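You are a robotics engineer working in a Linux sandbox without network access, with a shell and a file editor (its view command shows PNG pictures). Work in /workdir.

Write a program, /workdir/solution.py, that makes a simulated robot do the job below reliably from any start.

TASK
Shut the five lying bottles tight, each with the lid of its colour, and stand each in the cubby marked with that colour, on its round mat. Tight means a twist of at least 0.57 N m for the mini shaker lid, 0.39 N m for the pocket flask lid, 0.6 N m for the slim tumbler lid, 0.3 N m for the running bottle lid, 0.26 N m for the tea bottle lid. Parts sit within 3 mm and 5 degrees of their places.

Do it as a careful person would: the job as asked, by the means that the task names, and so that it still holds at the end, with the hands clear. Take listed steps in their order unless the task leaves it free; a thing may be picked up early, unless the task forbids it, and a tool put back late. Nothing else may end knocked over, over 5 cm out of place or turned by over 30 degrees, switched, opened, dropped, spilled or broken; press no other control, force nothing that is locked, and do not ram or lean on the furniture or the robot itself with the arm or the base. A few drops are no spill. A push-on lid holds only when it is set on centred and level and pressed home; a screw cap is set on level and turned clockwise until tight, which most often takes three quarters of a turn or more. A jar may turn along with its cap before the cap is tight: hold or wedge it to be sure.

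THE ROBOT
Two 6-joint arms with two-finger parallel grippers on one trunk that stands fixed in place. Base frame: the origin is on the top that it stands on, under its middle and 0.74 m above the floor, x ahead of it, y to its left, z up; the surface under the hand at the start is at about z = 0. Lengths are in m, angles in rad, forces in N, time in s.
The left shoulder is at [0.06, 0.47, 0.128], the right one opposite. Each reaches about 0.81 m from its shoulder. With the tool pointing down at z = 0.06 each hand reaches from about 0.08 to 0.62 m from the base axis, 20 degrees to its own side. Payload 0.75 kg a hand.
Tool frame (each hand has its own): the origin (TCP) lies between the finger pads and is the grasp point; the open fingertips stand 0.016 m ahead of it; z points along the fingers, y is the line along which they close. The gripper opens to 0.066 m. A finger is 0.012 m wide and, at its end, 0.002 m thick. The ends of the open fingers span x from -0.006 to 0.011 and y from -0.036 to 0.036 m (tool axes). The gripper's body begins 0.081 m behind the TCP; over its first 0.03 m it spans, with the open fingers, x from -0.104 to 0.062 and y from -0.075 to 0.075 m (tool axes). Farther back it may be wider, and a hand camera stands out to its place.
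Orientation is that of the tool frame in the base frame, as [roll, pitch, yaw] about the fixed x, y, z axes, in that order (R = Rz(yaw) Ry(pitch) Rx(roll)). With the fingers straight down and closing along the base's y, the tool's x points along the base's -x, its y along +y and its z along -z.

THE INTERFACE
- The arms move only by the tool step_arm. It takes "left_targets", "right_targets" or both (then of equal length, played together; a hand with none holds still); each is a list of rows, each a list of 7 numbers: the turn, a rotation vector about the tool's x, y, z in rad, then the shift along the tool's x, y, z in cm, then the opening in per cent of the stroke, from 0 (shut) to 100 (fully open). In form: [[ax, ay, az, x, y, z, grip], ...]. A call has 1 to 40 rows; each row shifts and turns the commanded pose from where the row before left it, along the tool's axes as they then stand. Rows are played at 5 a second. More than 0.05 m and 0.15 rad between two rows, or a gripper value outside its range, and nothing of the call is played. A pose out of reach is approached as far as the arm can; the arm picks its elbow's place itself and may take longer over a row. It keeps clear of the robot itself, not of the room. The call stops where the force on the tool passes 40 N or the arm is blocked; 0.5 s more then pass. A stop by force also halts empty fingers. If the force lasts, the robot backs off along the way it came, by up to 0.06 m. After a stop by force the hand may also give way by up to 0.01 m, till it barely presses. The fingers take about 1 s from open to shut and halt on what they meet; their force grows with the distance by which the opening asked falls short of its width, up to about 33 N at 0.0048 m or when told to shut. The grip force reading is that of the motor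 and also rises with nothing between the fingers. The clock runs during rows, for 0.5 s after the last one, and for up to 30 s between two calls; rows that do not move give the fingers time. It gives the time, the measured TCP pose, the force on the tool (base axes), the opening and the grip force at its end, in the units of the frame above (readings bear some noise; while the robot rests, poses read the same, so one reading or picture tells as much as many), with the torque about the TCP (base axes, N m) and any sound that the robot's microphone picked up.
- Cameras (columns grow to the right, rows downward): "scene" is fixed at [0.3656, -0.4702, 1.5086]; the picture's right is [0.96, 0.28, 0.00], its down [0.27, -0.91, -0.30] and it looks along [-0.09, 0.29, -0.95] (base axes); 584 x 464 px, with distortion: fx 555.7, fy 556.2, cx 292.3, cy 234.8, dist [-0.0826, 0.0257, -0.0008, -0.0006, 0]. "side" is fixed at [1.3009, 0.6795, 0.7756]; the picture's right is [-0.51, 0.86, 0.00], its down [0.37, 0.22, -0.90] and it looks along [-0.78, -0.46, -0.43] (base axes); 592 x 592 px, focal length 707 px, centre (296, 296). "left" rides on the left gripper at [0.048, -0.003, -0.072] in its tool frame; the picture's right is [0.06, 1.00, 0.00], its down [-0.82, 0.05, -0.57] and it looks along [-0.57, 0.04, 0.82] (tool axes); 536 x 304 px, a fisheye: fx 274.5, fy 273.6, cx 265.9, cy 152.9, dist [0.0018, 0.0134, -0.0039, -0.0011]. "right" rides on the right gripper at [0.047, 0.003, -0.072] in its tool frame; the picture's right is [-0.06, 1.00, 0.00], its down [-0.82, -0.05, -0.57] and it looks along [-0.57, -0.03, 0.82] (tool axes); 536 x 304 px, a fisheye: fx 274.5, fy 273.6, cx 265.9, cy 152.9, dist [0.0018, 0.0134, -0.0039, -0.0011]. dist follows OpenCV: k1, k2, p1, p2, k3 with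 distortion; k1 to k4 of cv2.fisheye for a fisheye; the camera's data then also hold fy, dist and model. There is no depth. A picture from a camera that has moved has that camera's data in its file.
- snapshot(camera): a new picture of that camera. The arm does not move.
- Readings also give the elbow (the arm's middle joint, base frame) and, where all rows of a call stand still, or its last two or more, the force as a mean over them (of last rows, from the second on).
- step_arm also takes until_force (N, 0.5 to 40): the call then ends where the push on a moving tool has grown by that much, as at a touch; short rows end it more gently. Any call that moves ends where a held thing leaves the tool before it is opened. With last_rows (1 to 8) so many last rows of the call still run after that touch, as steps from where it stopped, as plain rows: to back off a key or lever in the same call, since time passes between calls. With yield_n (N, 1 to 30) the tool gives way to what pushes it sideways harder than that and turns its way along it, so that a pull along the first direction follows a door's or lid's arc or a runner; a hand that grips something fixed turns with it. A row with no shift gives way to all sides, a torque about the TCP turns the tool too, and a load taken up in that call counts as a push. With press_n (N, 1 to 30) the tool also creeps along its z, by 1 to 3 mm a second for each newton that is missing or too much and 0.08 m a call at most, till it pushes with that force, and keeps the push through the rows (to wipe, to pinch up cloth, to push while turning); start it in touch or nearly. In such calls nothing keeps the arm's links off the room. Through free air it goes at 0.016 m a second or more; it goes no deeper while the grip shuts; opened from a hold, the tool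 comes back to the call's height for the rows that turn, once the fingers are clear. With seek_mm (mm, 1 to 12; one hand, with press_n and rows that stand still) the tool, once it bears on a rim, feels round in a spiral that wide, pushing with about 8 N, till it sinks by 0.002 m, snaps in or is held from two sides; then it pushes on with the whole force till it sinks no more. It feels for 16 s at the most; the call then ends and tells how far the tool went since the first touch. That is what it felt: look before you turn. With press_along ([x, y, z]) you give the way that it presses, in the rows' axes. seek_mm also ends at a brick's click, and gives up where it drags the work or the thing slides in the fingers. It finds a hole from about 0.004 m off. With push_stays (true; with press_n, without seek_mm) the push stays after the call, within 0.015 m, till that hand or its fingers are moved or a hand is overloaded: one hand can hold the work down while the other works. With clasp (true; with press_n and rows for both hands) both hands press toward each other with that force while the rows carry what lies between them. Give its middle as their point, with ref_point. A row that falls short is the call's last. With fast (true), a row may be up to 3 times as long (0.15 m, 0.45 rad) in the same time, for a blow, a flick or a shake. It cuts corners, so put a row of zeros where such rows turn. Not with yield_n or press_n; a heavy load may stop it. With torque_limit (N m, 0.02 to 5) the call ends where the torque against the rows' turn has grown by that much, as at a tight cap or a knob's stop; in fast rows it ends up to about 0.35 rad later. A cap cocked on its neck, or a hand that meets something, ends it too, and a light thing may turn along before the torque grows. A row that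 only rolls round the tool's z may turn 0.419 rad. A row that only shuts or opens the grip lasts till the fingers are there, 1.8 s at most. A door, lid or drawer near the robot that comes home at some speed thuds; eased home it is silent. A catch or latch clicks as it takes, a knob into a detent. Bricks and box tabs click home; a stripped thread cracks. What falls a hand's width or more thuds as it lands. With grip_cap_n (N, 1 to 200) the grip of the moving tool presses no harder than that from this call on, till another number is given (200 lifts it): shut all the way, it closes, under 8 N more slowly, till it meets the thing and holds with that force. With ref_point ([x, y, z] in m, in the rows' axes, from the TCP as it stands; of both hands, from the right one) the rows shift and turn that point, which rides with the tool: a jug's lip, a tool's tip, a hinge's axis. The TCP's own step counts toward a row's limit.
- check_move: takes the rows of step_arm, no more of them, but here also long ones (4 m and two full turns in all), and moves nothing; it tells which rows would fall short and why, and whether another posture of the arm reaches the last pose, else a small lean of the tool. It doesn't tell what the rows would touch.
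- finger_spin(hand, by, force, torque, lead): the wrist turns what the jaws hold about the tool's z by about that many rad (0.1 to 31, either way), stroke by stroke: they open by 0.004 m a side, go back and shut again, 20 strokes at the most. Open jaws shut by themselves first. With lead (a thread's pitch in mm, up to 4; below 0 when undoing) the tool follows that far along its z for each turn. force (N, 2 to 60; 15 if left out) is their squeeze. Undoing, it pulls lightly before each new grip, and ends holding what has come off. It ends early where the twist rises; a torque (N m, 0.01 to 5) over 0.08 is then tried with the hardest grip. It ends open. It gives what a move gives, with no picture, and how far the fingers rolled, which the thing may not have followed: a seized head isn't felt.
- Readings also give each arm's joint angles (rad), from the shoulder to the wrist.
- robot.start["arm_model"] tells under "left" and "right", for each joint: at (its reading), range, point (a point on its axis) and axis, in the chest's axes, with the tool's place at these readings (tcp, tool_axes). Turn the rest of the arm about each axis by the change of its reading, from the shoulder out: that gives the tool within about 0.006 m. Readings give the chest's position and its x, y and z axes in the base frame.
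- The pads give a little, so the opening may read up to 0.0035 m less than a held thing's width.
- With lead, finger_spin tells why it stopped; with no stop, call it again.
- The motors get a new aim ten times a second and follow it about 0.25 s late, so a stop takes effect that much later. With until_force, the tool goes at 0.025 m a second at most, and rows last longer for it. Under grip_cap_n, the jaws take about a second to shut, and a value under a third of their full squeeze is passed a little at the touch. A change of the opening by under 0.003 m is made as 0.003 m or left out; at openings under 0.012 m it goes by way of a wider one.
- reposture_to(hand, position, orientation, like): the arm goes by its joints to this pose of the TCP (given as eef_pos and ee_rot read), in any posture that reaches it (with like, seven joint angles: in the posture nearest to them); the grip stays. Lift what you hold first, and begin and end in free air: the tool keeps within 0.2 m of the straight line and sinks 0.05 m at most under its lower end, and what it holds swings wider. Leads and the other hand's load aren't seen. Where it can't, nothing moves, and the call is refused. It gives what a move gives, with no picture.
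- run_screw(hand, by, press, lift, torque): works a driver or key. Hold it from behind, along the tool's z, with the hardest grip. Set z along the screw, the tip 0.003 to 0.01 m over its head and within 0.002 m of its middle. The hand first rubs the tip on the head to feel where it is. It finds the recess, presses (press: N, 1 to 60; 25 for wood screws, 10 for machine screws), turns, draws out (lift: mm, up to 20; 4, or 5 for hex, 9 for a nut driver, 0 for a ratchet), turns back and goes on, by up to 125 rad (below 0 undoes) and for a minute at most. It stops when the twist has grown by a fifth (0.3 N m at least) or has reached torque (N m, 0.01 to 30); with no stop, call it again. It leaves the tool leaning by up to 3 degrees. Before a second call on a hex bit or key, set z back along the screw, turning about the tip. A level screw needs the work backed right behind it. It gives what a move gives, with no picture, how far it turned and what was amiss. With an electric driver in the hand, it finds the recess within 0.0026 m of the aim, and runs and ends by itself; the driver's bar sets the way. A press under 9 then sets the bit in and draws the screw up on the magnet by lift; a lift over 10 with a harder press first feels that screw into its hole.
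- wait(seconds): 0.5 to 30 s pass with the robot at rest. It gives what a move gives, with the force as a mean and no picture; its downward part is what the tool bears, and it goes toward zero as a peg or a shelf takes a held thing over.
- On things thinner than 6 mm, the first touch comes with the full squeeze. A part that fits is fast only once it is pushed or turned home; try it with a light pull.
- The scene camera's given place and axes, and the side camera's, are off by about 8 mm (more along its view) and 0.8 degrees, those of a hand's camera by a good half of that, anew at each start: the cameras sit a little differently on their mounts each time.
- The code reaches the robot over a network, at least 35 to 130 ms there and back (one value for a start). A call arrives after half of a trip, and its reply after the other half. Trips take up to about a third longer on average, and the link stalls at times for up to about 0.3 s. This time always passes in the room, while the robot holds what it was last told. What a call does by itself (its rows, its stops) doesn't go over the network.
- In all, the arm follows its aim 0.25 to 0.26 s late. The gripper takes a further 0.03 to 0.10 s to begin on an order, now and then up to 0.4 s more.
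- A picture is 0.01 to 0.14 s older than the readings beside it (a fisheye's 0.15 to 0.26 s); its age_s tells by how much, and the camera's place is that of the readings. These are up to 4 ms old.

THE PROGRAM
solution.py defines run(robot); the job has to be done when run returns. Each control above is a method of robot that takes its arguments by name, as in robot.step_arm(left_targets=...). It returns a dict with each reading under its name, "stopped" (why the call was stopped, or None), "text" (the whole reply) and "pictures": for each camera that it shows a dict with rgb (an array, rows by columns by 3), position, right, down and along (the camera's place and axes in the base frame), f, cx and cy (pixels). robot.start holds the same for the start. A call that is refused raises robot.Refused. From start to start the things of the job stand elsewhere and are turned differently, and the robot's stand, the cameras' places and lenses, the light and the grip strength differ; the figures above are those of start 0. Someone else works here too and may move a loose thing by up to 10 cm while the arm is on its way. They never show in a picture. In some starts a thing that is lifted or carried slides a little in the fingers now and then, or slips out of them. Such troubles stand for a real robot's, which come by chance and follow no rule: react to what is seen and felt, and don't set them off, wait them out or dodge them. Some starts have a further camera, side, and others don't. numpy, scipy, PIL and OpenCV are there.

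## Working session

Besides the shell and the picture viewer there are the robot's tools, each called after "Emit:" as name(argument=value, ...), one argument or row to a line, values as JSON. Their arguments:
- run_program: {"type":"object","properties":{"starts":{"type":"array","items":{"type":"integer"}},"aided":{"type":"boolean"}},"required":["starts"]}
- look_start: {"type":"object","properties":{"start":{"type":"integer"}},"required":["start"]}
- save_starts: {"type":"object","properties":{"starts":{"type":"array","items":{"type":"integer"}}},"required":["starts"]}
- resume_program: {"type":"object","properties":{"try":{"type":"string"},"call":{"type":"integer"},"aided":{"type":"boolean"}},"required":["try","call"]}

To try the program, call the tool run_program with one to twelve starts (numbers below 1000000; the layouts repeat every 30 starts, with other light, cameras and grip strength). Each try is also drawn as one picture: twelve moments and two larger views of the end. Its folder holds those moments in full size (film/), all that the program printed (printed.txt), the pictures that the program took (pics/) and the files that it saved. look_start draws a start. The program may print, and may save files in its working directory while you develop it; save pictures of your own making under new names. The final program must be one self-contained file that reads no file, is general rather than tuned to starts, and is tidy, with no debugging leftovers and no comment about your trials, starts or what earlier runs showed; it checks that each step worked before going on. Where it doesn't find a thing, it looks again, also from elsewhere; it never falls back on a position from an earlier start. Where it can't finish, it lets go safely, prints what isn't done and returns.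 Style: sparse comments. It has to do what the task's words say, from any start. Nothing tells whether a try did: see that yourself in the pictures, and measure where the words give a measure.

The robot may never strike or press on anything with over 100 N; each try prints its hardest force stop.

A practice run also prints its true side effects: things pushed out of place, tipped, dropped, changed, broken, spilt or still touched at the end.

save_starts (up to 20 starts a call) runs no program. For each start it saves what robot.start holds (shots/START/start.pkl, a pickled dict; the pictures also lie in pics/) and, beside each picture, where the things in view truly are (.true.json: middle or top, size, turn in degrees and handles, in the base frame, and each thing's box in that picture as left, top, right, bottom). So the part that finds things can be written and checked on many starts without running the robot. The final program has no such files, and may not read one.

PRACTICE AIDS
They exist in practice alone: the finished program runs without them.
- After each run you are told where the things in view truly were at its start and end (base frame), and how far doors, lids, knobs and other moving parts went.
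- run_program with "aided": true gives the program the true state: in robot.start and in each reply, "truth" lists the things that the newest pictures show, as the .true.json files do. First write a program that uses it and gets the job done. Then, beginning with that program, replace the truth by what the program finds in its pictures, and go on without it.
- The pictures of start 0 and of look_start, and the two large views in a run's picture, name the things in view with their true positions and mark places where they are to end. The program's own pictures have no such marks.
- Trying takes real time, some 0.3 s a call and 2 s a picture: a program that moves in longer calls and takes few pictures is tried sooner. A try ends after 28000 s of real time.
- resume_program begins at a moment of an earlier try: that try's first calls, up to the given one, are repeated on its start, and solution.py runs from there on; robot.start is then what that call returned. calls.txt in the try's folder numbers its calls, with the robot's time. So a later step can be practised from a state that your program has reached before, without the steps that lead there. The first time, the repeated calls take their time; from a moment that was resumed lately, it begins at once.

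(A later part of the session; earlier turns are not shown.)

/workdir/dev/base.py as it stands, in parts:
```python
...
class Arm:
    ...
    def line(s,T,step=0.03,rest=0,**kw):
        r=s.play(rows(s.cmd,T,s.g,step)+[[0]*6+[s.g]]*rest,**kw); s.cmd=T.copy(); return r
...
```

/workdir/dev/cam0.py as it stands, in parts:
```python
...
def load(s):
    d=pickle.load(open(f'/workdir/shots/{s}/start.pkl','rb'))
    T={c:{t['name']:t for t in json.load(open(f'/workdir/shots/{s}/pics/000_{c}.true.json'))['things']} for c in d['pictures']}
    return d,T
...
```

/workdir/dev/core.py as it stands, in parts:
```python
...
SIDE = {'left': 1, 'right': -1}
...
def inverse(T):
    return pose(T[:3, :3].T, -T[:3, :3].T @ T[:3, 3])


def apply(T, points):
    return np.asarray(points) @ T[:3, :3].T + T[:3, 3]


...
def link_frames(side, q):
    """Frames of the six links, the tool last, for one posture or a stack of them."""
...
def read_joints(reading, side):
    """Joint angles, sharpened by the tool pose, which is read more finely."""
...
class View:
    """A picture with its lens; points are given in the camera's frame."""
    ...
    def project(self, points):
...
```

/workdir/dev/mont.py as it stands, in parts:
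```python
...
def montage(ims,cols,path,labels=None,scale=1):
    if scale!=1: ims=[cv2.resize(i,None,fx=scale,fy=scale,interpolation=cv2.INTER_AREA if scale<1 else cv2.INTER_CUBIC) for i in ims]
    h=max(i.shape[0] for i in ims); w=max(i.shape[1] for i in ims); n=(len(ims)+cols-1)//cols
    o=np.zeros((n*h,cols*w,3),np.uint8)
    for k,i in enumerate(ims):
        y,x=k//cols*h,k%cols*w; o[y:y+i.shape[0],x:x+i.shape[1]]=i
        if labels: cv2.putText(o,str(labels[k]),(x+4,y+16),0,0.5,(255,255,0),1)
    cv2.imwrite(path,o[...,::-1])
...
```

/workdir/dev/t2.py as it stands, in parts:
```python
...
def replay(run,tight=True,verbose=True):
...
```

```bash
cd /workdir; cat src/10_geometry.py; cat src/20_vision.py
```

```text
"""Screws the matching lid onto each of five lying bottles and stands it in the cubby of its colour."""
import itertools

import cv2
import numpy as np
from scipy.spatial.transform import Rotation

DEG = np.pi / 180
SIDE = {'left': 1, 'right': -1}
OTHER = {'left': 'right', 'right': 'left'}
X, Y, Z = np.eye(3)


# ---------------------------------------------------------------- geometry

def unit(v):
    return v / np.maximum(np.linalg.norm(v, axis=-1, keepdims=True), 1e-12)


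def rotation(vector):
    return Rotation.from_rotvec(vector).as_matrix()


def rotvec(R):
    return Rotation.from_matrix(R).as_rotvec()


def pose(R, p):
    T = np.eye(4)
    T[:3, :3], T[:3, 3] = R, p
    return T


def shift(p):
    return pose(np.eye(3), p)


def turn(axis, angle):
    """Turn about axis 0, 1 or 2; an array of angles gives a stack of poses."""
    i, j = (axis + 1) % 3, (axis + 2) % 3
    T = np.tile(np.eye(4), np.shape(angle) + (1, 1))
    T[..., i, i] = T[..., j, j] = np.cos(angle)
    T[..., j, i] = np.sin(angle)
    T[..., i, j] = -np.sin(angle)
    return T


def inverse(T):
    return pose(T[:3, :3].T, -T[:3, :3].T @ T[:3, 3])


def apply(T, points):
    return np.asarray(points) @ T[:3, :3].T + T[:3, 3]


def between(A, B, share):
    R = A[:3, :3] @ rotation(share * rotvec(A[:3, :3].T @ B[:3, :3]))
    return pose(R, A[:3, 3] + share * (B[:3, 3] - A[:3, 3]))


def apart(A, B):
    return np.linalg.norm(B[:3, 3] - A[:3, 3]), np.linalg.norm(rotvec(A[:3, :3].T @ B[:3, :3]))


def angle_between(a, b):
    return np.arccos(np.clip(unit(a) @ unit(b), -1, 1))


def aim(p, yaw, pitch, roll=0.0):
    """Tool pose at p that heads toward yaw and dips by pitch; at roll 0 its camera is underneath."""
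    return shift(p) @ turn(2, yaw) @ turn(1, np.pi / 2 + pitch) @ turn(2, roll)


# ---------------------------------------------------------------- kinematics

UPPER_ARM = np.array([0.05955, 0, 0.3])
FOREARM, HAND = 0.3, 0.1997
JOINT_AXIS = (2, 1, 1, 2, 1, 2)
LOW = np.array([-3.054, -1.815, 0.035, -3.054, 0.25, -3.054])  # the wrist keeps to one side of straight
HIGH = np.array([3.054, 1.221, 3.106, 3.054, 2.199, 3.054])
LINKS = [shift(p) for p in ([0, 0, 0], [0, 0, 0], UPPER_ARM, [0, 0, 0], [0, 0, FOREARM], [0, 0, HAND])]


def shoulder(side):
    return np.array([0.06, 0.47 * SIDE[side], 0.128])


def joint_signs(side):
    return np.where(np.equal(JOINT_AXIS, 2), -SIDE[side], 1)


def link_frames(side, q):
    """Frames of the six links, the tool last, for one posture or a stack of them."""
    q = np.asarray(q) * joint_signs(side)
    T, frames = shift(shoulder(side)), []
    for j in range(6):
        T = T @ LINKS[j] @ turn(JOINT_AXIS[j], q[..., j])
        frames.append(T)
    return np.stack(frames, -3)


def forward(side, q):
    return link_frames(side, q)[..., 5, :, :]


def joint_screws(side, q):
    """One column a joint: the turn that it gives and the speed of the point at the base origin."""
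    F = link_frames(side, q)
    axes = F[range(6), :3, JOINT_AXIS] * joint_signs(side)[:, None]
    return np.c_[axes, np.cross(F[:, :3, 3], axes)].T


def solve_joints(side, T):
    """Elbow-up joint angles for a tool pose or a stack of them; NaN where it is out of reach."""
    wrist = T[..., :3, 3] - HAND * T[..., :3, 2] - shoulder(side)
    heading = np.arctan2(wrist[..., 1], wrist[..., 0])
    span, upper = np.linalg.norm(wrist, axis=-1), np.linalg.norm(UPPER_ARM)
    crank = np.arctan2(UPPER_ARM[0], UPPER_ARM[2])
    with np.errstate(invalid='ignore'):
        lift = (np.arccos(wrist[..., 2] / span) - crank
                - np.arccos((upper ** 2 + span ** 2 - FOREARM ** 2) / (2 * upper * span)))
        bend = crank + np.arccos((span ** 2 - upper ** 2 - FOREARM ** 2) / (2 * upper * FOREARM))
    M = np.swapaxes(turn(2, heading) @ turn(1, lift + bend), -1, -2) @ T
    q = [heading, lift, bend, np.arctan2(M[..., 1, 2], M[..., 0, 2]),
         np.arccos(np.clip(M[..., 2, 2], -1, 1)), np.arctan2(M[..., 2, 1], -M[..., 2, 0])]
    return np.stack(q, -1) * joint_signs(side)


def read_pose(reading, side):
    return pose(Rotation.from_euler('xyz', reading[side + '_ee_rot']).as_matrix(), reading[side + '_eef_pos'])


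def read_joints(reading, side):
    """Joint angles, sharpened by the tool pose, which is read more finely."""
    q = np.delete(np.array(reading[side + '_joint angles'], float), 2)
    T, F, S = read_pose(reading, side), forward(side, q), joint_screws(side, q)
    J = np.r_[S[:3] / 7e-4, (S[3:] + np.cross(S[:3].T, F[:3, 3]).T) / 1e-4, np.eye(6) / 1e-3]
    miss = np.r_[rotvec(T[:3, :3] @ F[:3, :3].T) / 7e-4, (T[:3, 3] - F[:3, 3]) / 1e-4, np.zeros(6)]
    return q + np.linalg.lstsq(J, miss, rcond=None)[0]


# ---------------------------------------------------------------- pictures

# hue and its half range in degrees, least and most chroma, least and most brightness against the table
TINTS = {
    'blue': (234, 19, 0.33, 9, 0.08, 1.1),
    'green': (170, 19, 0.2, 9, 0.06, 9),
    'orange': (52, 16, 0.58, 9, 0.12, 9),
    'pink': (-2, 24, 0.16, 9, 0.08, 9),
    'cream': (78, 24, 0.075, 0.27, 0.36, 9),
    'wood': (61, 22, 0.2, 0.62, 0.05, 0.85),
}


def band(x, low, high, soft):
    return np.clip(np.minimum(x - low, high - x) / soft + 0.5, 0, 1)


def likeness(rgb, tint):
    """How much white-balanced colours look like a tint, from 0 to 1."""
    log = np.log(np.maximum(rgb, 0) + 0.03)
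    a, b = log[..., 0] - log[..., 1], (log[..., 0] + log[..., 1]) / 2 - log[..., 2]
    chroma, bright = np.hypot(a, b), rgb.max(-1)
    if tint == 'black':
        return band(bright, -1, 0.36, 0.1) * band(chroma * (bright + 0.03), -1, 0.042, 0.02)
    if tint == 'grey':
        return band(bright, 0.5, 9, 0.1) * band(chroma, -1, 0.06, 0.03)
    hue, spread, c0, c1, v0, v1 = TINTS[tint]
    off = (np.arctan2(b, a) / DEG - hue + 180) % 360 - 180
    return band(off, -spread, spread, 10) * band(chroma, c0, c1, c0 / 2) * band(bright, v0, v1, v0 / 2)


class View:
    """A picture with its lens; points are given in the camera's frame."""

    def __init__(self, picture, white=None):
        self.rgb, self.f = picture['rgb'], picture['f']
        self.K = np.array([[self.f, 0, picture['cx']], [0, picture.get('fy', self.f), picture['cy']], [0, 0, 1]])
        self.dist = np.array(picture.get('dist', np.zeros(5)), float)
        self.fisheye = picture.get('model') == 'fisheye'
        u, _, v = np.linalg.svd(np.array([picture['right'], picture['down'], picture['along']]).T)
        self.stated = pose(u @ v, picture['position'])
        self.white = self.table_grey() if white is None else white
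        self.image = (self.rgb / self.white).astype(np.float32)

    def table_grey(self):
        spots = np.mgrid[0.28:0.46:0.01, -0.5:0.5:0.01, 0:1].reshape(3, -1).T
        px = self.project(apply(inverse(self.stated), spots))
        px = px[self.inside(px)].round().astype(int)
        colours = self.rgb[px[:, 1], px[:, 0]].astype(float)
        level = colours.min(1)
        return np.median(colours[level > 0.6 * np.percentile(level, 80)], 0)

    def inside(self, px):
        return ((px >= 1) & (px <= np.array(self.rgb.shape[1::-1]) - 2)).all(-1)

    def project(self, points):
        k, xy, z = self.dist, points[..., :2], points[..., 2:]
        if self.fisheye:
            theta = np.arctan2(np.linalg.norm(xy, axis=-1, keepdims=True), z)
            xy = unit(xy) * np.where(theta < 1.5, theta * np.polyval([*k[3::-1], 1], theta ** 2), 9)
        else:
            xy = np.clip(xy / np.maximum(z, 1e-3), -2, 2)
            r2 = (xy ** 2).sum(-1, keepdims=True)
            xy = xy * (np.polyval([k[4], k[1], k[0], 1], r2) + 2 * (xy @ k[[3, 2]])[..., None]) + r2 * k[[3, 2]]
        return xy * np.diag(self.K)[:2] + self.K[:2, 2]

    def rays(self, px):
        lens = cv2.fisheye if self.fisheye else cv2
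        xy = lens.undistortPoints(np.asarray(px, float).reshape(-1, 1, 2), self.K, self.dist)[:, 0]
        return unit(np.c_[xy, np.ones(len(xy))])

    def across(self, points, normals, offsets):
        """Colours at pixel offsets along the normals of points, and whether they lie in the picture."""
        px = self.project(unit(points)[:, None] + np.asarray(offsets)[:, None] / self.f * normals[:, None])
        px = px.astype(np.float32)
        return cv2.remap(self.image, px[..., 0], px[..., 1], cv2.INTER_LINEAR), self.inside(px)

    def edges(self, points, normals, tint, reach):
        """How many pixels the border of a tint lies outside each point, and how sure that is."""
        offsets = np.arange(-reach - 3, reach + 3.1, 0.5)
        colours, seen = self.across(points, normals, offsets)
        count = len(offsets) - 12

        def mean(first, last):
            return sum(colours[:, k:k + count] for k in range(first, last)) / (last - first)

        inner, outer = mean(0, 4), mean(9, 13)
        sure = likeness(inner, tint) * (1 - likeness(outer, tint)) * (seen[:, :count] & seen[:, 12:])
        step = inner - outer
        # against the table, shadows blur the step in brightness, so lean on the step in colour
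        shade = {'black': 0, 'cream': 0.85}.get(tint, 0.5) * (outer.mean(-1, keepdims=True) > 0.45)
        contrast = step - shade * step.mean(-1, keepdims=True)
        full = np.maximum((step * contrast).sum(-1), 1e-4)
        sharp = ((mean(4, 6) - mean(7, 9)) * contrast).sum(-1) / full
        score = sure * sharp.clip(0, 1) * np.linalg.norm(contrast, axis=-1) ** 0.5
        i = np.arange(len(points))
        j = np.argmax(score * np.exp(-0.7 * (offsets[6:-6] / reach) ** 2), 1)
        near = colours[i[:, None], j[:, None] + np.arange(3, 10)] - outer[i, j, None]
        covered = ((near * contrast[i, j, None]).sum(-1) / full[i, j, None]).clip(-0.15, 1.15)
        sure = sure[i, j] * (sharp[i, j] > 0.3)
        if tint != 'black':
            sure = sure * (1 - likeness(outer[i, j], 'black'))
        return offsets[j + 6] + (covered.sum(1) - 3.5) / 2, sure


# ---------------------------------------------------------------- shapes
# outline(eye, f) lists (tint, points, outward normals) of the colour borders seen from eye

def outward(points, tangents, away, eye):
    normals = unit(np.cross(tangents, points - eye))
    return normals * np.sign((normals * away).sum(1))[:, None]


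class Solid:
    """A body of revolution about z. Profile rows: radius, height, 1 if coloured up to the next row."""

    def __init__(self, tint, profile):
        self.tint, self.profile = tint, np.array(profile, float)
        self.radius, self.height = self.profile[:, :2].max(0)
        self.middle = Z * self.height / 2

    def hit(self, eye, rays):
        """For each ray: whether it first meets a coloured face, and how far off it meets any."""
        depth, coloured = np.full(len(rays), np.inf), np.zeros(len(rays))
        for (r0, h0, colour), (r1, h1, _) in zip(self.profile, self.profile[1:]):
            with np.errstate(all='ignore'):
                if h0 == h1:
                    t = (h0 - eye[2]) / rays[:, 2]
                    r = np.linalg.norm(eye[:2] + t[:, None] * rays[:, :2], axis=1)
                    meets = [(t, (r - r0) * (r - r1) <= 0)]
                else:
                    k = (r1 - r0) / (h1 - h0)
                    r = r0 + k * (eye[2] - h0)
                    a = (rays ** 2) @ [1, 1, -k * k]
                    b = rays @ [eye[0], eye[1], -r * k]
                    root = np.sqrt(b * b - a * (eye[:2] @ eye[:2] - r * r))
                    meets = [(t, np.abs(eye[2] + t * rays[:, 2] - (h0 + h1) / 2) <= abs(h1 - h0) / 2)
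                             for t in ((-b - root) / a, (-b + root) / a)]
                for t, on_face in meets:
                    first = on_face & (t > 0) & (t < depth)
                    depth[first], coloured[first] = t[first], colour
        return coloured, depth

    def outline(self, eye, f):
        step = 5 * np.linalg.norm(eye - self.middle) / f
        points, tangents = [], []
        for (r0, h0, colour), (r1, h1, _) in zip(self.profile, self.profile[1:]):
            if r0 > 0:
                a = np.linspace(0, 2 * np.pi, int(np.clip(2 * np.pi * r0 / step, 24, 90)), endpoint=False) + 0.01
                points.append(np.c_[r0 * np.cos(a), r0 * np.sin(a), h0 + 0 * a])
                tangents.append(np.c_[-np.sin(a), np.cos(a), 0 * a])
            if h0 == h1 or not colour:
                continue
            graze = (r0 + (r1 - r0) / (h1 - h0) * (eye[2] - h0)) / max(np.hypot(*eye[:2]), 1e-9)
            if abs(graze) < 1:
                count = int(np.clip(abs(h1 - h0) / step, 1, 40))
                for a in np.arctan2(eye[1], eye[0]) + np.array([1, -1]) * np.arccos(graze):
                    radial = np.array([np.cos(a), np.sin(a), 0])
                    run = (r1 - r0) * radial + (h1 - h0) * Z
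                    points.append(r0 * radial + h0 * Z + (np.arange(count)[:, None] + 0.5) / count * run)
                    tangents.append(np.tile(run, (count, 1)))
        points = np.vstack(points)
        rays = unit(points - eye)
        normals = unit(np.cross(np.vstack(tangents), rays))
        probes = np.vstack([rays + px / f * normals for px in (-2.5, -0.01, 0.01, 2.5)])
        a, b, c, d = self.hit(eye, probes)[0].reshape(4, -1)
        border = (a == b) & (b != c) & (c == d)
        return [(self.tint, points[border], (normals * (b - c)[:, None])[border])]

    def distance(self, points):
        d = np.stack([np.hypot(points[..., 0], points[..., 1]) - self.radius,
                      np.abs(points[..., 2] - self.height / 2) - self.height / 2], -1)
        return np.linalg.norm(d.clip(0), axis=-1) + d.max(-1).clip(max=0)

    def spheres(self):
        r = min(self.radius, self.height / 2)
        core = [(0, 0, h, r) for h in np.linspace(r, self.height - r, int(self.height / r))]
        rims = [((self.radius - 0.005) * np.cos(a), (self.radius - 0.005) * np.sin(a), h, 0.005)
                for a in np.arange(8) * np.pi / 4 for h in (0.005, self.height - 0.005)]
        return np.array(core + rims)


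class Fingers:
    """The straight edges of the two fingers in the tool's frame."""
    CORNERS = np.array([[8.7, 0.2, 17.3], [-1.1, -0.2, 16.3], [-25.7, 6.7, -50], [18.7, 24.6, -35]]) / 1000
    middle = np.zeros(3)

    def __init__(self, width):
        self.width = width

    def outline(self, eye, f):
        found = []
        for mirror in (1, -1):
            P = (self.CORNERS + Y * self.width / 2) * [1, mirror, 1]
            for i, j, count in ((0, 1, 8), (1, 2, 20), (0, 3, 20)):
                points = np.linspace(P[i], P[j], count + 5)[2:-3]
                found.append((points, outward(points, P[j] - P[i], points - P.mean(0), eye)))
        return [('black', *map(np.vstack, zip(*found)))]


class Rack:
    """The row of cubbies; its origin is on the table under the middle mat, x out of the openings."""
    PITCH, MAT, FLOOR, TOP, BOARD = 0.12785, 0.038, 0.012, 0.234, 0.012
    BACK, FRONT, LIP, HALF = -0.0565, 0.0355, 0.048, 0.3255
    TAG_HALF, TAG_DEPTH = 0.035, 0.0327
    middle = np.zeros(3)

    def __init__(self, order):
        self.order = order
        walls = [((self.BACK, y - self.BOARD / 2, 0), (self.FRONT, y + self.BOARD / 2, self.TOP))
                 for y in (np.arange(6) - 2.5) * self.PITCH]
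        self.boxes = np.array(walls + [
            ((self.BACK, -self.HALF, 0), (self.LIP, self.HALF, self.FLOOR)),
            ((self.BACK, -self.HALF, self.TOP - self.BOARD), (self.FRONT, self.HALF, self.TOP)),
            ((self.BACK, -self.HALF, 0), (self.BACK + self.BOARD, self.HALF, self.TOP))])

    def mat(self, tint):
        return np.array([0, (self.order.index(tint) - 2) * self.PITCH, self.FLOOR])

    def depth(self, eye, rays):
        with np.errstate(all='ignore'):
            t = (self.boxes - eye) / rays[:, None, None]
        enter, leave = t.min(2).max(-1), t.max(2).min(-1)
        return np.where((enter < leave) & (enter > 0), enter, np.inf).min(1)

    def outline(self, eye, f):
        found = []
        a = np.arange(40) * np.pi / 20
        ring = np.c_[np.cos(a), np.sin(a), 0 * a]
        k = np.linspace(-0.8, 0.8, 6)
        tag = np.r_[np.c_[0 * k - 1, k, 0 * k], np.c_[k, 0 * k + 1, 0 * k], np.c_[k, 0 * k - 1, 0 * k]]
        for tint in self.order:
            points = self.mat(tint) + self.MAT * ring
            free = np.all([self.depth(eye, unit(p - eye)) > np.linalg.norm(p - eye, axis=1) - 0.003
                           for p in (points, points + 0.005 * ring)], 0)
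            found.append((tint, points[free], outward(points, np.cross(Z, ring), ring, eye)[free]))
            if eye[2] > self.TOP + 0.05:
                centre = [self.FRONT - self.TAG_DEPTH / 2, self.mat(tint)[1], self.TOP]
                points, away = centre + tag * [self.TAG_DEPTH / 2, self.TAG_HALF, 0], np.trunc(tag)
                found.append((tint, points, outward(points, np.cross(Z, away), away, eye)))
        lines = [((x, -self.HALF, z), (x, self.HALF, z), 40) for x, z in (
            (self.LIP, 0), (self.LIP, self.FLOOR), (self.BACK, 0), (self.BACK, self.TOP), (self.FRONT, self.TOP))]
        for y in (-self.HALF, self.HALF):
            lines += [((self.BACK, y, z), (self.FRONT, y, z), 8) for z in (0, self.TOP)]
            lines += [((x, y, 0), (x, y, self.TOP), 8) for x in (self.BACK, self.FRONT)]
        points = np.vstack([np.linspace(p, q, n + 2)[1:-1] for p, q, n in lines])
        rays = unit(points - eye)
        normals = unit(np.cross(np.vstack([np.tile(np.subtract(q, p), (n, 1)) for p, q, n in lines]), rays))
        b, c = (np.isfinite(self.depth(eye, rays + px / f * normals)) for px in (-0.4, 0.4))
        return found + [('wood', points[b != c], (normals * (1.0 * b - c)[:, None])[b != c])]

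    def distance(self, points):
        d = np.abs(points[..., None, :] - self.boxes.mean(1)) - np.ptp(self.boxes, axis=1) / 2
        return (np.linalg.norm(d.clip(0), axis=-1) + d.max(-1).clip(max=0)).min(-1)


class Model:
    """Sizes of one bottle and its lid, given in mm, and the twist that shuts it."""
    NECK, FOOT = 0.0206, 0.0078

    def __init__(self, name, tint, twist, steel, sizes):
        self.name, self.tint, self.twist = name, tint, twist
        r, neck, length, slope, lid_r, lid_h, cover = np.array(sizes) / 1000
        self.neck, self.seat = neck, length - cover
        bare = 0 if steel else 1
        foot = [(0, 0, 0), (r, 0, 0), (r, self.FOOT, 1)] if steel else [(0, 0, 1), (r, 0, 1)]
        body = foot + [(r, length - self.NECK - slope, 1), (neck, length - self.NECK, bare)]
        lid = [(lid_r, 0, 1), (lid_r, lid_h - 0.0012, 1), (lid_r - 0.0012, lid_h, 1), (0, lid_h, 1)]
        self.bottle = Solid(tint, body + [(neck, length, bare), (0, length, bare)])
        self.lid = Solid(tint, [(0, 0, 1)] + lid)
        self.shut = Solid(tint, body + [(neck, self.seat, 1)] + [(a, h + self.seat, c) for a, h, c in lid])


# radius, neck radius, length, shoulder height, lid radius, lid height, depth of the neck in the shut lid
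MODELS = {m.tint: m for m in (
    Model('mini shaker', 'pink', 0.57, False, (26.4, 22.9, 145, 2, 28.3, 23.2, 18)),
    Model('pocket flask', 'blue', 0.39, True, (23.65, 19.3, 158.3, 3.3, 23.55, 32.5, 18)),
    Model('slim tumbler', 'cream', 0.6, True, (27.2, 23.3, 135.5, 3.4, 27.5, 26, 18)),
    Model('running bottle', 'green', 0.3, False, (25.5, 16.1, 158, 13.7, 21.6, 25.9, 18)),
    Model('tea bottle', 'orange', 0.26, True, (25.6, 20.75, 150.1, 3.5, 25, 28.5, 18)))}
```

```bash
cd /workdir; cat src/30_world.py; cat dev/t2.py; cat dev/base.py; cat dev/build.py
```

```text
# ---------------------------------------------------------------- estimate of the scene

def about(point):
    """Maps a twist about the base origin to the same twist about point."""
    M = np.eye(6)
    M[3:, :3] = np.cross(point, np.eye(3))
    return M


class Belief:
    """Mean and covariance of all that is estimated."""

    def __init__(self):
        self.x, self.P = np.zeros(0), np.zeros((0, 0))

    def add(self, sigma):
        slots = len(self.x) + np.arange(len(sigma))
        self.x, self.P = np.pad(self.x, (0, len(sigma))), np.pad(self.P, (0, len(sigma)))
        self.loosen(slots, sigma)
        return slots

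    def loosen(self, slots, sigma, keep=1.0):
        keep = np.broadcast_to(keep, len(slots))
        self.x[slots] *= keep
        self.P[slots] *= keep[:, None]
        self.P[:, slots] *= keep
        self.P[slots, slots] += np.square(sigma)


class Frame:
    """An uncertain pose, fixed in the room or riding on a parent; sigma lists three turns, then three shifts."""

    def __init__(self, belief, T, sigma, parent=None, shape=None):
        self.belief, self.slots, self.shape = belief, belief.add(np.zeros(6)), shape
        self.put(T, sigma, parent)

    def put(self, T, sigma, parent=None):
        self.rest, self.parent = T, parent
        self.belief.loosen(self.slots, sigma, 0.0)

    def loosen(self, sigma):
        self.belief.loosen(self.slots, sigma)

    @property
    def local(self):
        x = self.belief.x[self.slots]
        return pose(rotation(x[:3]) @ self.rest[:3, :3], self.rest[:3, 3] + x[3:])

    @property
    def T(self):
        return self.parent.T @ self.local if self.parent else self.local

    def motion(self):
        """The twist of this frame for a change of each estimated number."""
        J = self.parent.motion() if self.parent else np.zeros((6, len(self.belief.x)))
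        R = self.parent.T[:3, :3] if self.parent else np.eye(3)
        J[:, self.slots] += about(-self.T[:3, 3]) @ np.kron(np.eye(2), R)
        return J


class Linkage:
    """Where an arm truly is: its readings plus fixed offsets, the play of the gears and a rest that wanders."""
    OFFSET = np.array([0.6, 1, 1, 1.5, 2, 3]) * DEG
    WANDER = np.array([0.12, 0.12, 0.15, 0.15, 0.2, 0.2]) * DEG
    PLAY = np.array([0.3, 0, 0, 0, 0, 0]) * DEG
    PLAY_SIGMA = np.array([0.15, 0.1, 0.1, 0.15, 0.15, 0.2]) * DEG

    def __init__(self, belief, side, reading):
        self.belief, self.side = belief, side
        self.offset, self.wander, self.play = (belief.add(s) for s in (self.OFFSET, self.WANDER, self.PLAY_SIGMA))
        belief.x[self.play] = self.PLAY
        self.read, self.flank = read_joints(reading, side), np.zeros(6)
        self.width = reading[side + '_width']

    def advance(self, postures):
        for q in postures:
            step = q - self.read
            self.flank = np.clip(self.flank + step / (0.3 * DEG), -1, 1)
            keep = np.exp(-np.abs(step) / 0.15 - np.abs(step[:5]).sum() / 0.6)
            self.belief.loosen(self.wander, self.WANDER * np.sqrt(1 - keep ** 2), keep)
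            self.read = q

    @property
    def error(self):
        x = self.belief.x
        return x[self.offset] + x[self.wander] - self.flank * x[self.play]

    @property
    def q(self):
        return self.read + self.error

    @property
    def T(self):
        return forward(self.side, self.q)

    def motion(self):
        J, screws = np.zeros((6, len(self.belief.x))), joint_screws(self.side, self.q)
        J[:, self.offset] = J[:, self.wander] = screws
        J[:, self.play] = -screws * self.flank
        return J


class Sighting:
    """The colour borders of one thing as measured in one picture."""
    NOISE, SWELL = 0.5, 0.3
    MISFIT = np.array([0.1 * DEG] * 3 + [0.00015] * 3)

    def __init__(self, view, camera, thing, reach=None):
        belief, Tc, To = thing.belief, camera.T, thing.T
        M, centre = inverse(Tc) @ To, apply(To, thing.shape.middle)
        self.J = about(centre) @ (thing.motion() - camera.motion())
        parts = []
        for tint, points, normals in thing.shape.outline(inverse(M)[:3, 3], view.f):
            points, normals = apply(M, points), normals @ M[:3, :3].T
            seen = view.inside(view.project(points))
            if seen.any():
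                parts.append((tint, points[seen], normals[seen]))
        self.count = sum(len(p) for _, p, _ in parts)
        if self.count < 6:
            self.count = 0
            return
        points, normals = (np.vstack([part[k] for part in parts]) for k in (1, 2))
        pull = normals @ Tc[:3, :3].T * view.f / np.linalg.norm(points, axis=1, keepdims=True)
        self.A = np.c_[np.cross(apply(Tc, points) - centre, pull), pull]
        spread = np.sqrt(np.einsum('ij,jk,ik->i', self.A, self.J @ belief.P @ self.J.T, self.A).max())
        self.reach = reach or float(np.clip(3 * spread + 2, 4, 45))
        self.miss, self.sure = map(np.concatenate, zip(*[view.edges(p, n, t, self.reach) for t, p, n in parts]))
        inner, _ = view.across(points, normals, [-3])
        self.support = self.sure @ (np.abs(self.miss) < 1.2)
        self.against = (likeness(inner[:, 0], 'grey') * (self.sure < 0.3)).sum() + self.sure @ (np.abs(self.miss) > 2)
        self.pixels = view.project(points)

    def information(self, change, scale):
        weight = self.sure / (1 + ((self.miss - self.A @ (self.J @ change)) / scale) ** 2) / max(self.NOISE, scale / 2) ** 2
        A = np.c_[self.A, self.miss]
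        swell = weight @ A
        N = A.T @ (weight[:, None] * A) - np.outer(swell, swell) / (weight.sum() + self.SWELL ** -2)
        N = np.linalg.solve(np.eye(6) + N[:6, :6] * self.MISFIT ** 2, N[:6])
        return self.J.T @ N[:, :6] @ self.J, self.J.T @ N[:, 6]


def fit(view, camera, things):
    """Moves the belief till the things' outlines match the picture; gives the sightings and the new covariance."""
    belief = camera.belief
    prior, P = belief.x.copy(), belief.P
    sightings = {t: s for t in things for s in [Sighting(view, camera, t)] if s.count}
    settled = 0
    while sightings and settled < 2:
        settled += all(s.reach <= 4 for s in sightings.values())
        change = np.zeros(len(prior))
        for share in (0.5, 0.25, 0.15):
            H, g = map(sum, zip(*[s.information(change, share * s.reach) for s in sightings.values()]))
            P = np.linalg.solve(np.eye(len(prior)) + belief.P @ H, belief.P)
            change = prior + P @ (g + H @ (belief.x - prior)) - belief.x
        belief.x += change
        sightings = {t: s for t, old in sightings.items()
                     for s in [Sighting(view, camera, t, max(4.0, 0.6 * old.reach))] if s.count}
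    return sightings, (P + P.T) / 2


from core import *
from base import readlog
import time,sys
np.set_printoptions(precision=2,suppress=True,linewidth=200)
COL={m.name:t for t,m in MODELS.items()}
def truth_frame(t):
    c=np.array(t['centre'],float)
    if 'lid' in t['name']: return MODELS[COL[t['name'][:-4]]].lid,shift([c[0],c[1],t['foot_top_z'][0]])
    b=MODELS[COL[t['name']]].bottle; T=turn(2,(t['yaw']-90)*DEG)@turn(1,t['tilt']*DEG)
    return b,shift(c-T[:3,2]*b.height/2)@T
def cmd_paths(L):
    for n,name,kw,res in L: yield n,name,kw,res
def replay(run,tight=True,verbose=True):
    L=readlog(run); st=L[0][3]; B=Belief(); arms={h:Linkage(B,h,st) for h in SIDE}; cams={}; white={}; tools={}
    things=[]
    for t in st['truth']:
        sh,T=truth_frame(t); s=.0003 if tight else .01; things.append(Frame(B,T,[0,0,s*15*('lid' not in t['name']),s,s,0],shape=sh))
    rack=Frame(B,shift([RX,RY,0]),[0,0,.01,.005,.005,0],shape=Rack(['blue','green','orange','pink','cream'])); things.append(rack)
    out=[]
    for n,name,kw,res in L:
        if 'clock' in res:
            for h in SIDE: arms[h].advance([read_joints(res,h)]); arms[h].width=res[h+'_width']
        for c,p in res.get('pictures',{}).items():
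            if n and c not in SIDE: continue
            v=View(p,white.get(c)); white[c]=v.white
            if c not in cams:
                if c in SIDE:
                    tools[c]=Frame(B,np.eye(4),[0,0,0,.003,.003,.003],arms[c],Fingers(st[c+'_width']))
                    cams[c]=Frame(B,inverse(read_pose(st,c))@v.stated,[.3*DEG]*3+[.005]*3,tools[c]); S,B.P=fit(v,cams[c],[tools[c]])
                else: cams[c]=Frame(B,v.stated,[.6*DEG]*3+[.008]*3)
            T0=(tools[c] if c in SIDE else cams[c]).T; t=time.time(); S,B.P=fit(v,cams[c],things); T1=(tools[c] if c in SIDE else cams[c]).T
            if verbose: print(n,c,'innov',(T1-T0)[:3,3]*1000,rotvec(T1[:3,:3]@T0[:3,:3].T)/DEG,'sup',[(int(s.support),int(s.against)) for s in S.values()],round(time.time()-t,2))
    for h in SIDE: print(h,'off',B.x[arms[h].offset]/DEG,'play',B.x[arms[h].play]/DEG,'tool',B.x[tools[h].slots][3:]*1000)
    print(rack.T[:3,3]*1000,[(B.x[t.slots][3:5]*1000).round(1).tolist() for t in things])
    return B,arms,cams,tools,things,L
RX,RY=.164,0
if __name__=='__main__': replay('/workdir/runs/005_start6',False)
import numpy as np, pickle, time, os
from scipy.spatial.transform import Rotation as Rot
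np.set_printoptions(precision=4, suppress=True, linewidth=200)
SIDE={'left':1,'right':-1}
LO=np.array([-3.054,-1.815,0.035,-3.054,-1.832,-3.054]); HI=np.array([3.054,1.221,3.106,3.054,2.199,3.054])
def rx(a): c,s=np.cos(a),np.sin(a); return np.array([[1,0,0],[0,c,-s],[0,s,c]])
def ry(a): c,s=np.cos(a),np.sin(a); return np.array([[c,0,s],[0,1,0],[-s,0,c]])
def rz(a): c,s=np.cos(a),np.sin(a); return np.array([[c,-s,0],[s,c,0],[0,0,1]])
def pose(R,p): T=np.eye(4); T[:3,:3]=R; T[:3,3]=p; return T
def inv(T): return pose(T[:3,:3].T,-T[:3,:3].T@T[:3,3])
def logR(R): return Rot.from_matrix(R).as_rotvec()
def expR(v): return Rot.from_rotvec(v).as_matrix()
def frames(h,q):
    s=-SIDE[h]; sh=np.array([0.06,0.47*SIDE[h],0.128])
    R1=rz(s*q[0]); R2=R1@ry(q[1]); el=sh+R2@[0.05955,0,0.3]; R3=R2@ry(q[2]); R4=R3@rz(s*q[3]); w=el+R3[:,2]*0.3
    R5=R4@ry(q[4]); R6=R5@rz(s*q[5])
    return [pose(R1,sh),pose(R2,sh),pose(R3,el),pose(R4,el),pose(R5,w),pose(R6,w+R6[:,2]*0.1997)]
def fk(h,q): return frames(h,q)[-1]
def ik(h,T):
    s=-SIDE[h]; w=T[:3,3]-T[:3,2]*0.1997-[0.06,0.47*SIDE[h],0.128]
    a=np.arctan2(w[1],w[0]); r=np.hypot(w[0],w[1]); d=np.hypot(r,w[2]); L=np.hypot(.3,.05955); o=np.arctan2(.05955,.3)
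    if d>L+.3-1e-4: return []
    b=np.arctan2(r,w[2])-np.arccos((L*L+d*d-.09)/(2*L*d)); q2=b-o; q3=np.arccos((d*d-L*L-.09)/(2*L*.3))+o
    M=(rz(a)@ry(q2+q3)).T@T[:3,:3]; out=[]
    for sg in (1,-1):
        q5=sg*np.arccos(np.clip(M[2,2],-1,1)); q4=np.arctan2(sg*M[1,2],sg*M[0,2]); q6=np.arctan2(sg*M[2,1],-sg*M[2,0])
        q=np.array([s*a,q2,q3,s*q4,q5,s*q6])
        if (q>LO).all() and (q<HI).all(): out.append(q)
    return out
def tool(p,yaw=0,pitch=90,roll=0):
    """pointing toward yaw, pitched down by pitch; roll 0: camera underneath / behind"""
    return pose(rz(np.radians(yaw))@ry(np.radians(90+pitch))@rz(np.radians(roll)),p)
class Log:
    def __init__(s,robot):
        s.r=robot; s.start=robot.start; s.Refused=robot.Refused; s.f=open('log.pkl','wb'); s.n=0; s.last=robot.start; s.put('start',{},robot.start)
    def put(s,name,kw,res):
        pickle.dump((s.n,name,kw,res),s.f); s.f.flush()
    def __getattr__(s,name):
        def f(**kw):
            res=getattr(s.r,name)(**kw); s.n+=1; s.put(name,kw,res)
            if 'clock' in res: s.last=res
            return res
        return f
def readlog(path):
    out=[]
    with open(path+'/log.pkl','rb') as f:
        while True:
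            try: out.append(pickle.load(f))
            except EOFError: return out
def meas(r,h): return pose(Rot.from_euler('xyz',r[h+'_ee_rot']).as_matrix(),r[h+'_eef_pos'])
def joints(r,h): return np.delete(np.array(r[h+'_joint angles']),2)
def rows(A,B,g,step=0.03,turn=0.12):
    d=B[:3,3]-A[:3,3]; w=logR(A[:3,:3].T@B[:3,:3]); n=int(max(1,np.ceil(np.linalg.norm(d)/step),np.ceil(np.linalg.norm(w)/turn)))
    return [list(w/n)+list((A[:3,:3]@expR(w*i/n)).T@d/n*100)+[g] for i in range(n)]
def err(A,B): return np.r_[(B[:3,3]-A[:3,3])*1000,np.degrees(logR(B[:3,:3]@A[:3,:3].T))]
class Arm:
    def __init__(s,robot,h): s.r=robot; s.h=h; s.cmd=meas(robot.start,h); s.g=100
    @property
    def T(s): return meas(s.r.last,s.h)
    @property
    def q(s): return joints(s.r.last,s.h)
    def play(s,R,**kw):
        for i in range(0,len(R),40):
            r=s.r.step_arm(**{s.h+'_targets':R[i:i+40]},**kw)
            if r['stopped']: print('STOP',r['stopped']); break
        return r
    def line(s,T,step=0.03,rest=0,**kw):
        r=s.play(rows(s.cmd,T,s.g,step)+[[0]*6+[s.g]]*rest,**kw); s.cmd=T.copy(); return r
    def jmove(s,T):
        q0=ik(s.h,s.cmd); q0=min(q0,key=lambda q:np.abs(q-s.q).sum()); q1=min(ik(s.h,T),key=lambda q:np.abs(q-q0).sum())
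        n=int(np.ceil(np.abs(q1-q0).max()/0.08))+1; R=[]
        for i in range(1,n+1):
            B=fk(s.h,q0+(q1-q0)*i/n); R+=rows(s.cmd,B,s.g,0.048,0.148); s.cmd=B
        return s.play(R+[[0]*6+[s.g]]*2)
    def grip(s,g,n=2,**kw): s.g=g; return s.play([[0]*6+[g]]*n,**kw)
    def snap(s): return s.r.snapshot(camera=s.h)
    def rep(s,tag=''):
        r=s.r.last; print(s.r.n,tag,s.h,'t',r['clock'],'err',err(s.cmd,s.T).round(1),'F',r[s.h+'_contact_force'],'w',r[s.h+'_width'],'q',s.q.round(2))
import glob,sys
src=''.join(open(f).read() for f in sorted(glob.glob('/workdir/src/*.py'))).rstrip()+'\n'
open('/workdir/dev/core.py','w').write(src)
if len(sys.argv)>1 and sys.argv[1]=='final': open('/workdir/solution.py','w').write(src)
```

View /workdir/start0/pics/000_scene.png

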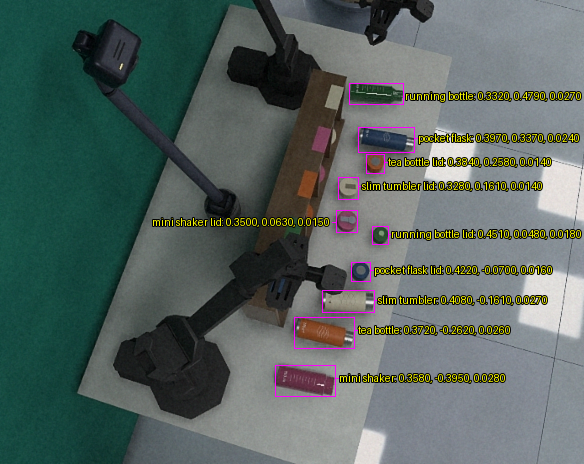

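View /workdir/start0/pics/000_side.png

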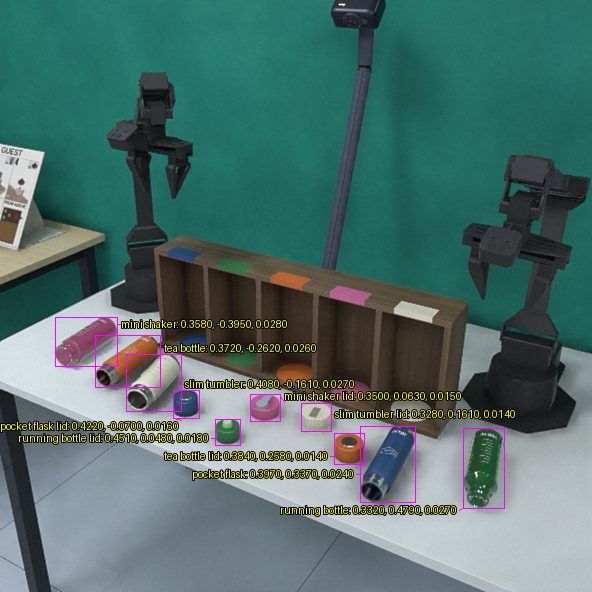

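```bash
cd /workdir; cat solution.py; cat dev/mont.py dev/cam0.py; ls shots/0 shots/0/pics runs/005_start6 | head -80; cat shots/0/pics/000_scene.true.json | head -c 3000
```

```text
import sys; sys.path.insert(0,'/workdir/dev')
from base import *
def run(robot):
    robot=Log(robot); L=Arm(robot,'left'); R=Arm(robot,'right')
    for a in (L,R): print(err(fk(a.h,a.q),a.T))
    for a in (L,R):
        s=SIDE[a.h]
        a.jmove(tool([0.40,0.47*s,0.25],0,115)); a.rep()
        for g in (100,60,30,0,100):
            a.grip(g,4); a.snap(); a.rep()
        for p,yaw,pit,roll in [([.38,.3,.3],0,110,0),([.38,.2,.26],-20,100,0),([.38,.15,.2],-30,90,0),([.38,.15,.2],60,90,0),([.38,.15,.2],-120,90,0),([.38,.15,.2],-180,90,0),
                               ([.38,.15,.12],-90,90,0),([.36,.1,.15],-90,45,180),([.36,.1,.15],-130,30,180),([.33,.15,.15],-170,35,180),([.33,.25,.15],-170,35,180),([.38,.3,.25],-90,70,180),([.4,.4,.25],-90,90,0),([.4,.4,.12],0,100,0)]:
            T=tool(np.array(p)*[1,s,1],yaw*s,pit,roll)
            if not ik(a.h,T): print('no ik',p,yaw,pit); continue
            a.jmove(T); a.rep(); a.snap(); robot.snapshot(camera='side')
        T=a.cmd.copy()
        for d in ([1,0,0],[1,0,0],[1,0,0],[1,0,0],[-1,0,0],[-1,0,0],[-1,0,0],[-1,0,0],[0,2,0],[0,2,0],[0,-2,0],[0,-2,0],[0,0,2],[0,0,2],[0,0,-2],[0,0,-2]):
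            T[:3,3]+=np.array(d)/1000; a.line(T); a.rep(str(d))
        a.jmove(tool([0.35,0.55*s,0.3],0,90))
import sys; sys.path.insert(0,'/workdir/dev')
from base import *
import cv2
def montage(ims,cols,path,labels=None,scale=1):
    if scale!=1: ims=[cv2.resize(i,None,fx=scale,fy=scale,interpolation=cv2.INTER_AREA if scale<1 else cv2.INTER_CUBIC) for i in ims]
    h=max(i.shape[0] for i in ims); w=max(i.shape[1] for i in ims); n=(len(ims)+cols-1)//cols
    o=np.zeros((n*h,cols*w,3),np.uint8)
    for k,i in enumerate(ims):
        y,x=k//cols*h,k%cols*w; o[y:y+i.shape[0],x:x+i.shape[1]]=i
        if labels: cv2.putText(o,str(labels[k]),(x+4,y+16),0,0.5,(255,255,0),1)
    cv2.imwrite(path,o[...,::-1])
def pics(run,cam=None):
    return [(n,c,p) for n,name,kw,res in readlog(run) for c,p in res.get('pictures',{}).items() if cam is None or c in cam]
import numpy as np, json, pickle, glob, cv2
from scipy.spatial.transform import Rotation as Rot
def load(s):
    d=pickle.load(open(f'/workdir/shots/{s}/start.pkl','rb'))
    T={c:{t['name']:t for t in json.load(open(f'/workdir/shots/{s}/pics/000_{c}.true.json'))['things']} for c in d['pictures']}
    return d,T
def camRT(p):
    return np.array([p['right'],p['down'],p['along']]).T, np.array(p['position'])
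def proj(p,X,R=None,t=None):
    if R is None: R,t=camRT(p)
    Y=(np.asarray(X)-t)@R
    k=p.get('dist',np.zeros(5)); f=p['f']; fy=p.get('fy',f)
    if p.get('model')=='fisheye':
        r=np.hypot(Y[...,0],Y[...,1])+1e-12; th=np.arctan2(r,Y[...,2]); t2=th*th
        s=th*(1+t2*(k[0]+t2*(k[1]+t2*(k[2]+t2*k[3]))))/r
        x,y=Y[...,0]*s,Y[...,1]*s
    else:
        x,y=Y[...,0]/Y[...,2],Y[...,1]/Y[...,2]; r2=x*x+y*y; g=1+r2*(k[0]+r2*(k[1]+r2*k[4]))
        x,y=x*g+2*k[2]*x*y+k[3]*(r2+2*x*x), y*g+k[2]*(r2+2*y*y)+2*k[3]*x*y
    return np.stack([f*x+p['cx'],fy*y+p['cy']],-1)
runs/005_start6:
calls.txt
film
film.png
log.pkl
pics
printed.txt
solution.py

shots/0:
pics
start.pkl

shots/0/pics:
000_left.json
000_left.png
000_left.true.json
000_right.json
000_right.png
000_right.true.json
000_scene.json
000_scene.png
000_scene.true.json
000_side.json
000_side.png
000_side.true.json
{"time_s": 0.0, "things": [{"name": "mini shaker", "centre": [0.358, -0.395, 0.028], "size": [0.056, 0.055, 0.145], "yaw": 95.0, "tilt": 90, "foot_top_z": [0.0, 0.055], "box": [275, 365, 335, 396]}, {"name": "pocket flask", "centre": [0.397, 0.337, 0.024], "size": [0.048, 0.047, 0.158], "yaw": 95.0, "tilt": 90, "foot_top_z": [0.0, 0.047], "box": [358, 127, 414, 152]}, {"name": "slim tumbler", "centre": [0.408, -0.161, 0.027], "size": [0.055, 0.054, 0.135], "yaw": 103.0, "tilt": 90, "foot_top_z": [0.0, 0.054], "box": [322, 290, 374, 312]}, {"name": "running bottle", "centre": [0.332, 0.479, 0.027], "size": [0.054, 0.053, 0.158], "yaw": 101.0, "tilt": 90, "foot_top_z": [0.0, 0.053], "box": [349, 83, 403, 104]}, {"name": "tea bottle", "centre": [0.372, -0.262, 0.026], "size": [0.052, 0.051, 0.15], "yaw": 93.0, "tilt": 90, "foot_top_z": [0.0, 0.051], "box": [294, 317, 354, 348]}, {"name": "mini shaker lid",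 "centre": [0.35, 0.063, 0.015], "size": [0.057, 0.056, 0.029], "yaw": 98.0, "tilt": 0, "foot_top_z": [0.0, 0.029], "box": [336, 210, 357, 232]}, {"name": "pocket flask lid", "centre": [0.422, -0.07, 0.016], "size": [0.048, 0.047, 0.032], "yaw": 97.0, "tilt": 0, "foot_top_z": [0.0, 0.032], "box": [351, 262, 370, 281]}, {"name": "slim tumbler lid", "centre": [0.328, 0.161, 0.014], "size": [0.056, 0.055, 0.027], "yaw": 100.0, "tilt": 0, "foot_top_z": [0.0, 0.027], "box": [338, 177, 358, 199]}, {"name": "running bottle lid", "centre": [0.451, 0.048, 0.018], "size": [0.044, 0.043, 0.035], "yaw": 98.0, "tilt": 0, "foot_top_z": [0.0, 0.035], "box": [372, 226, 388, 244]}, {"name": "tea bottle lid", "centre": [0.384, 0.258, 0.014], "size": [0.051, 0.05, 0.028], "yaw": 94.0, "tilt": 0, "foot_top_z": [0.0, 0.028], "box": [366, 154, 384, 173]}]}
```

```bash
cd /workdir; cat > dev/t3.py <<'EOF'
from t2 import *
from mont import montage
import pickle
B,arms,cams,tools,things,L=replay('/workdir/runs/005_start6',False,False)
out=[]; last=L[0][3]
for n,name,kw,res in L:
    if 'clock' in res: last=res
    if 'side' in res.get('pictures',{}):
        out.append((n,res['pictures']['side'],{h:(read_joints(last,h)+B.x[arms[h].offset],last[h+'_width']) for h in SIDE}))
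pickle.dump((out,cams['side'].T),open('/workdir/dev/sidepics.pkl','wb'))
print(len(out))
EOF
cd dev; python3 t3.py
cat > t4.py <<'EOF'
from core import *
from mont import montage
import pickle,sys
out,Tc=pickle.load(open('/workdir/dev/sidepics.pkl','rb'))
ims=[]
for k in map(int,sys.argv[1].split(',')):
    n,p,Q=out[k]; v=View(p); S=2
    im=(255*(p['rgb']/255.)**0.55).astype(np.uint8); im=cv2.resize(im,None,fx=S,fy=S,interpolation=cv2.INTER_CUBIC)
    h='left' if k<15 else 'right'
    q,w=Q[h]; F=link_frames(h,q)
    def px(P): return tuple(((v.project(apply(inverse(Tc),P))+.5)*S-.5).round().astype(int).tolist())
    if len(sys.argv)>2:
        C,r=arm_spheres(h,q,w)
        for c,rr in zip(C,r): cv2.circle(im,px(c),int(rr/np.linalg.norm(c-Tc[:3,3])*v.f*S),(255,255,0),1)
    else:
        for j in (1,2,4,5):
            for a,c in zip(range(3),((255,0,0),(0,255,0),(0,0,255))): cv2.line(im,px(F[j,:3,3]),px(F[j,:3,3]+.05*F[j,:3,a]),c,1)
    c=np.array(px((F[2,:3,3]+F[5,:3,3]+F[4,:3,3]+F[1,:3,3])/4)); x0,y0=np.clip(c-350,0,592*S-700)
    ims.append(im[y0:y0+700,x0:x0+700])
montage(ims,2,'/workdir/pics/m.png')
EOF
python3 t4.py 2,8,9,12
```

```text
left off [-0.13 -0.05 -0.16  0.06  2.26 -1.74] play [ 0.07  0.04  0.03  0.03  0.05 -0.01] tool [-0.72  0.27 -0.56]
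right off [ 0.39  0.23 -0.17 -1.04  1.78  4.41] play [ 0.04  0.04 -0.01 -0.02 -0.01  0.04] tool [-0.1   0.23 -1.87]
[158.5   -0.96   0.  ] [[-4.1, -0.9], [-6.1, -0.3], [-4.9, -0.7], [-6.9, -1.7], [-5.2, -0.8], [-5.5, 0.0], [-5.8, -0.1], [-5.2, -0.3], [-5.5, -0.8], [-6.1, -0.8], [-5.5, -1.0]]
29
```

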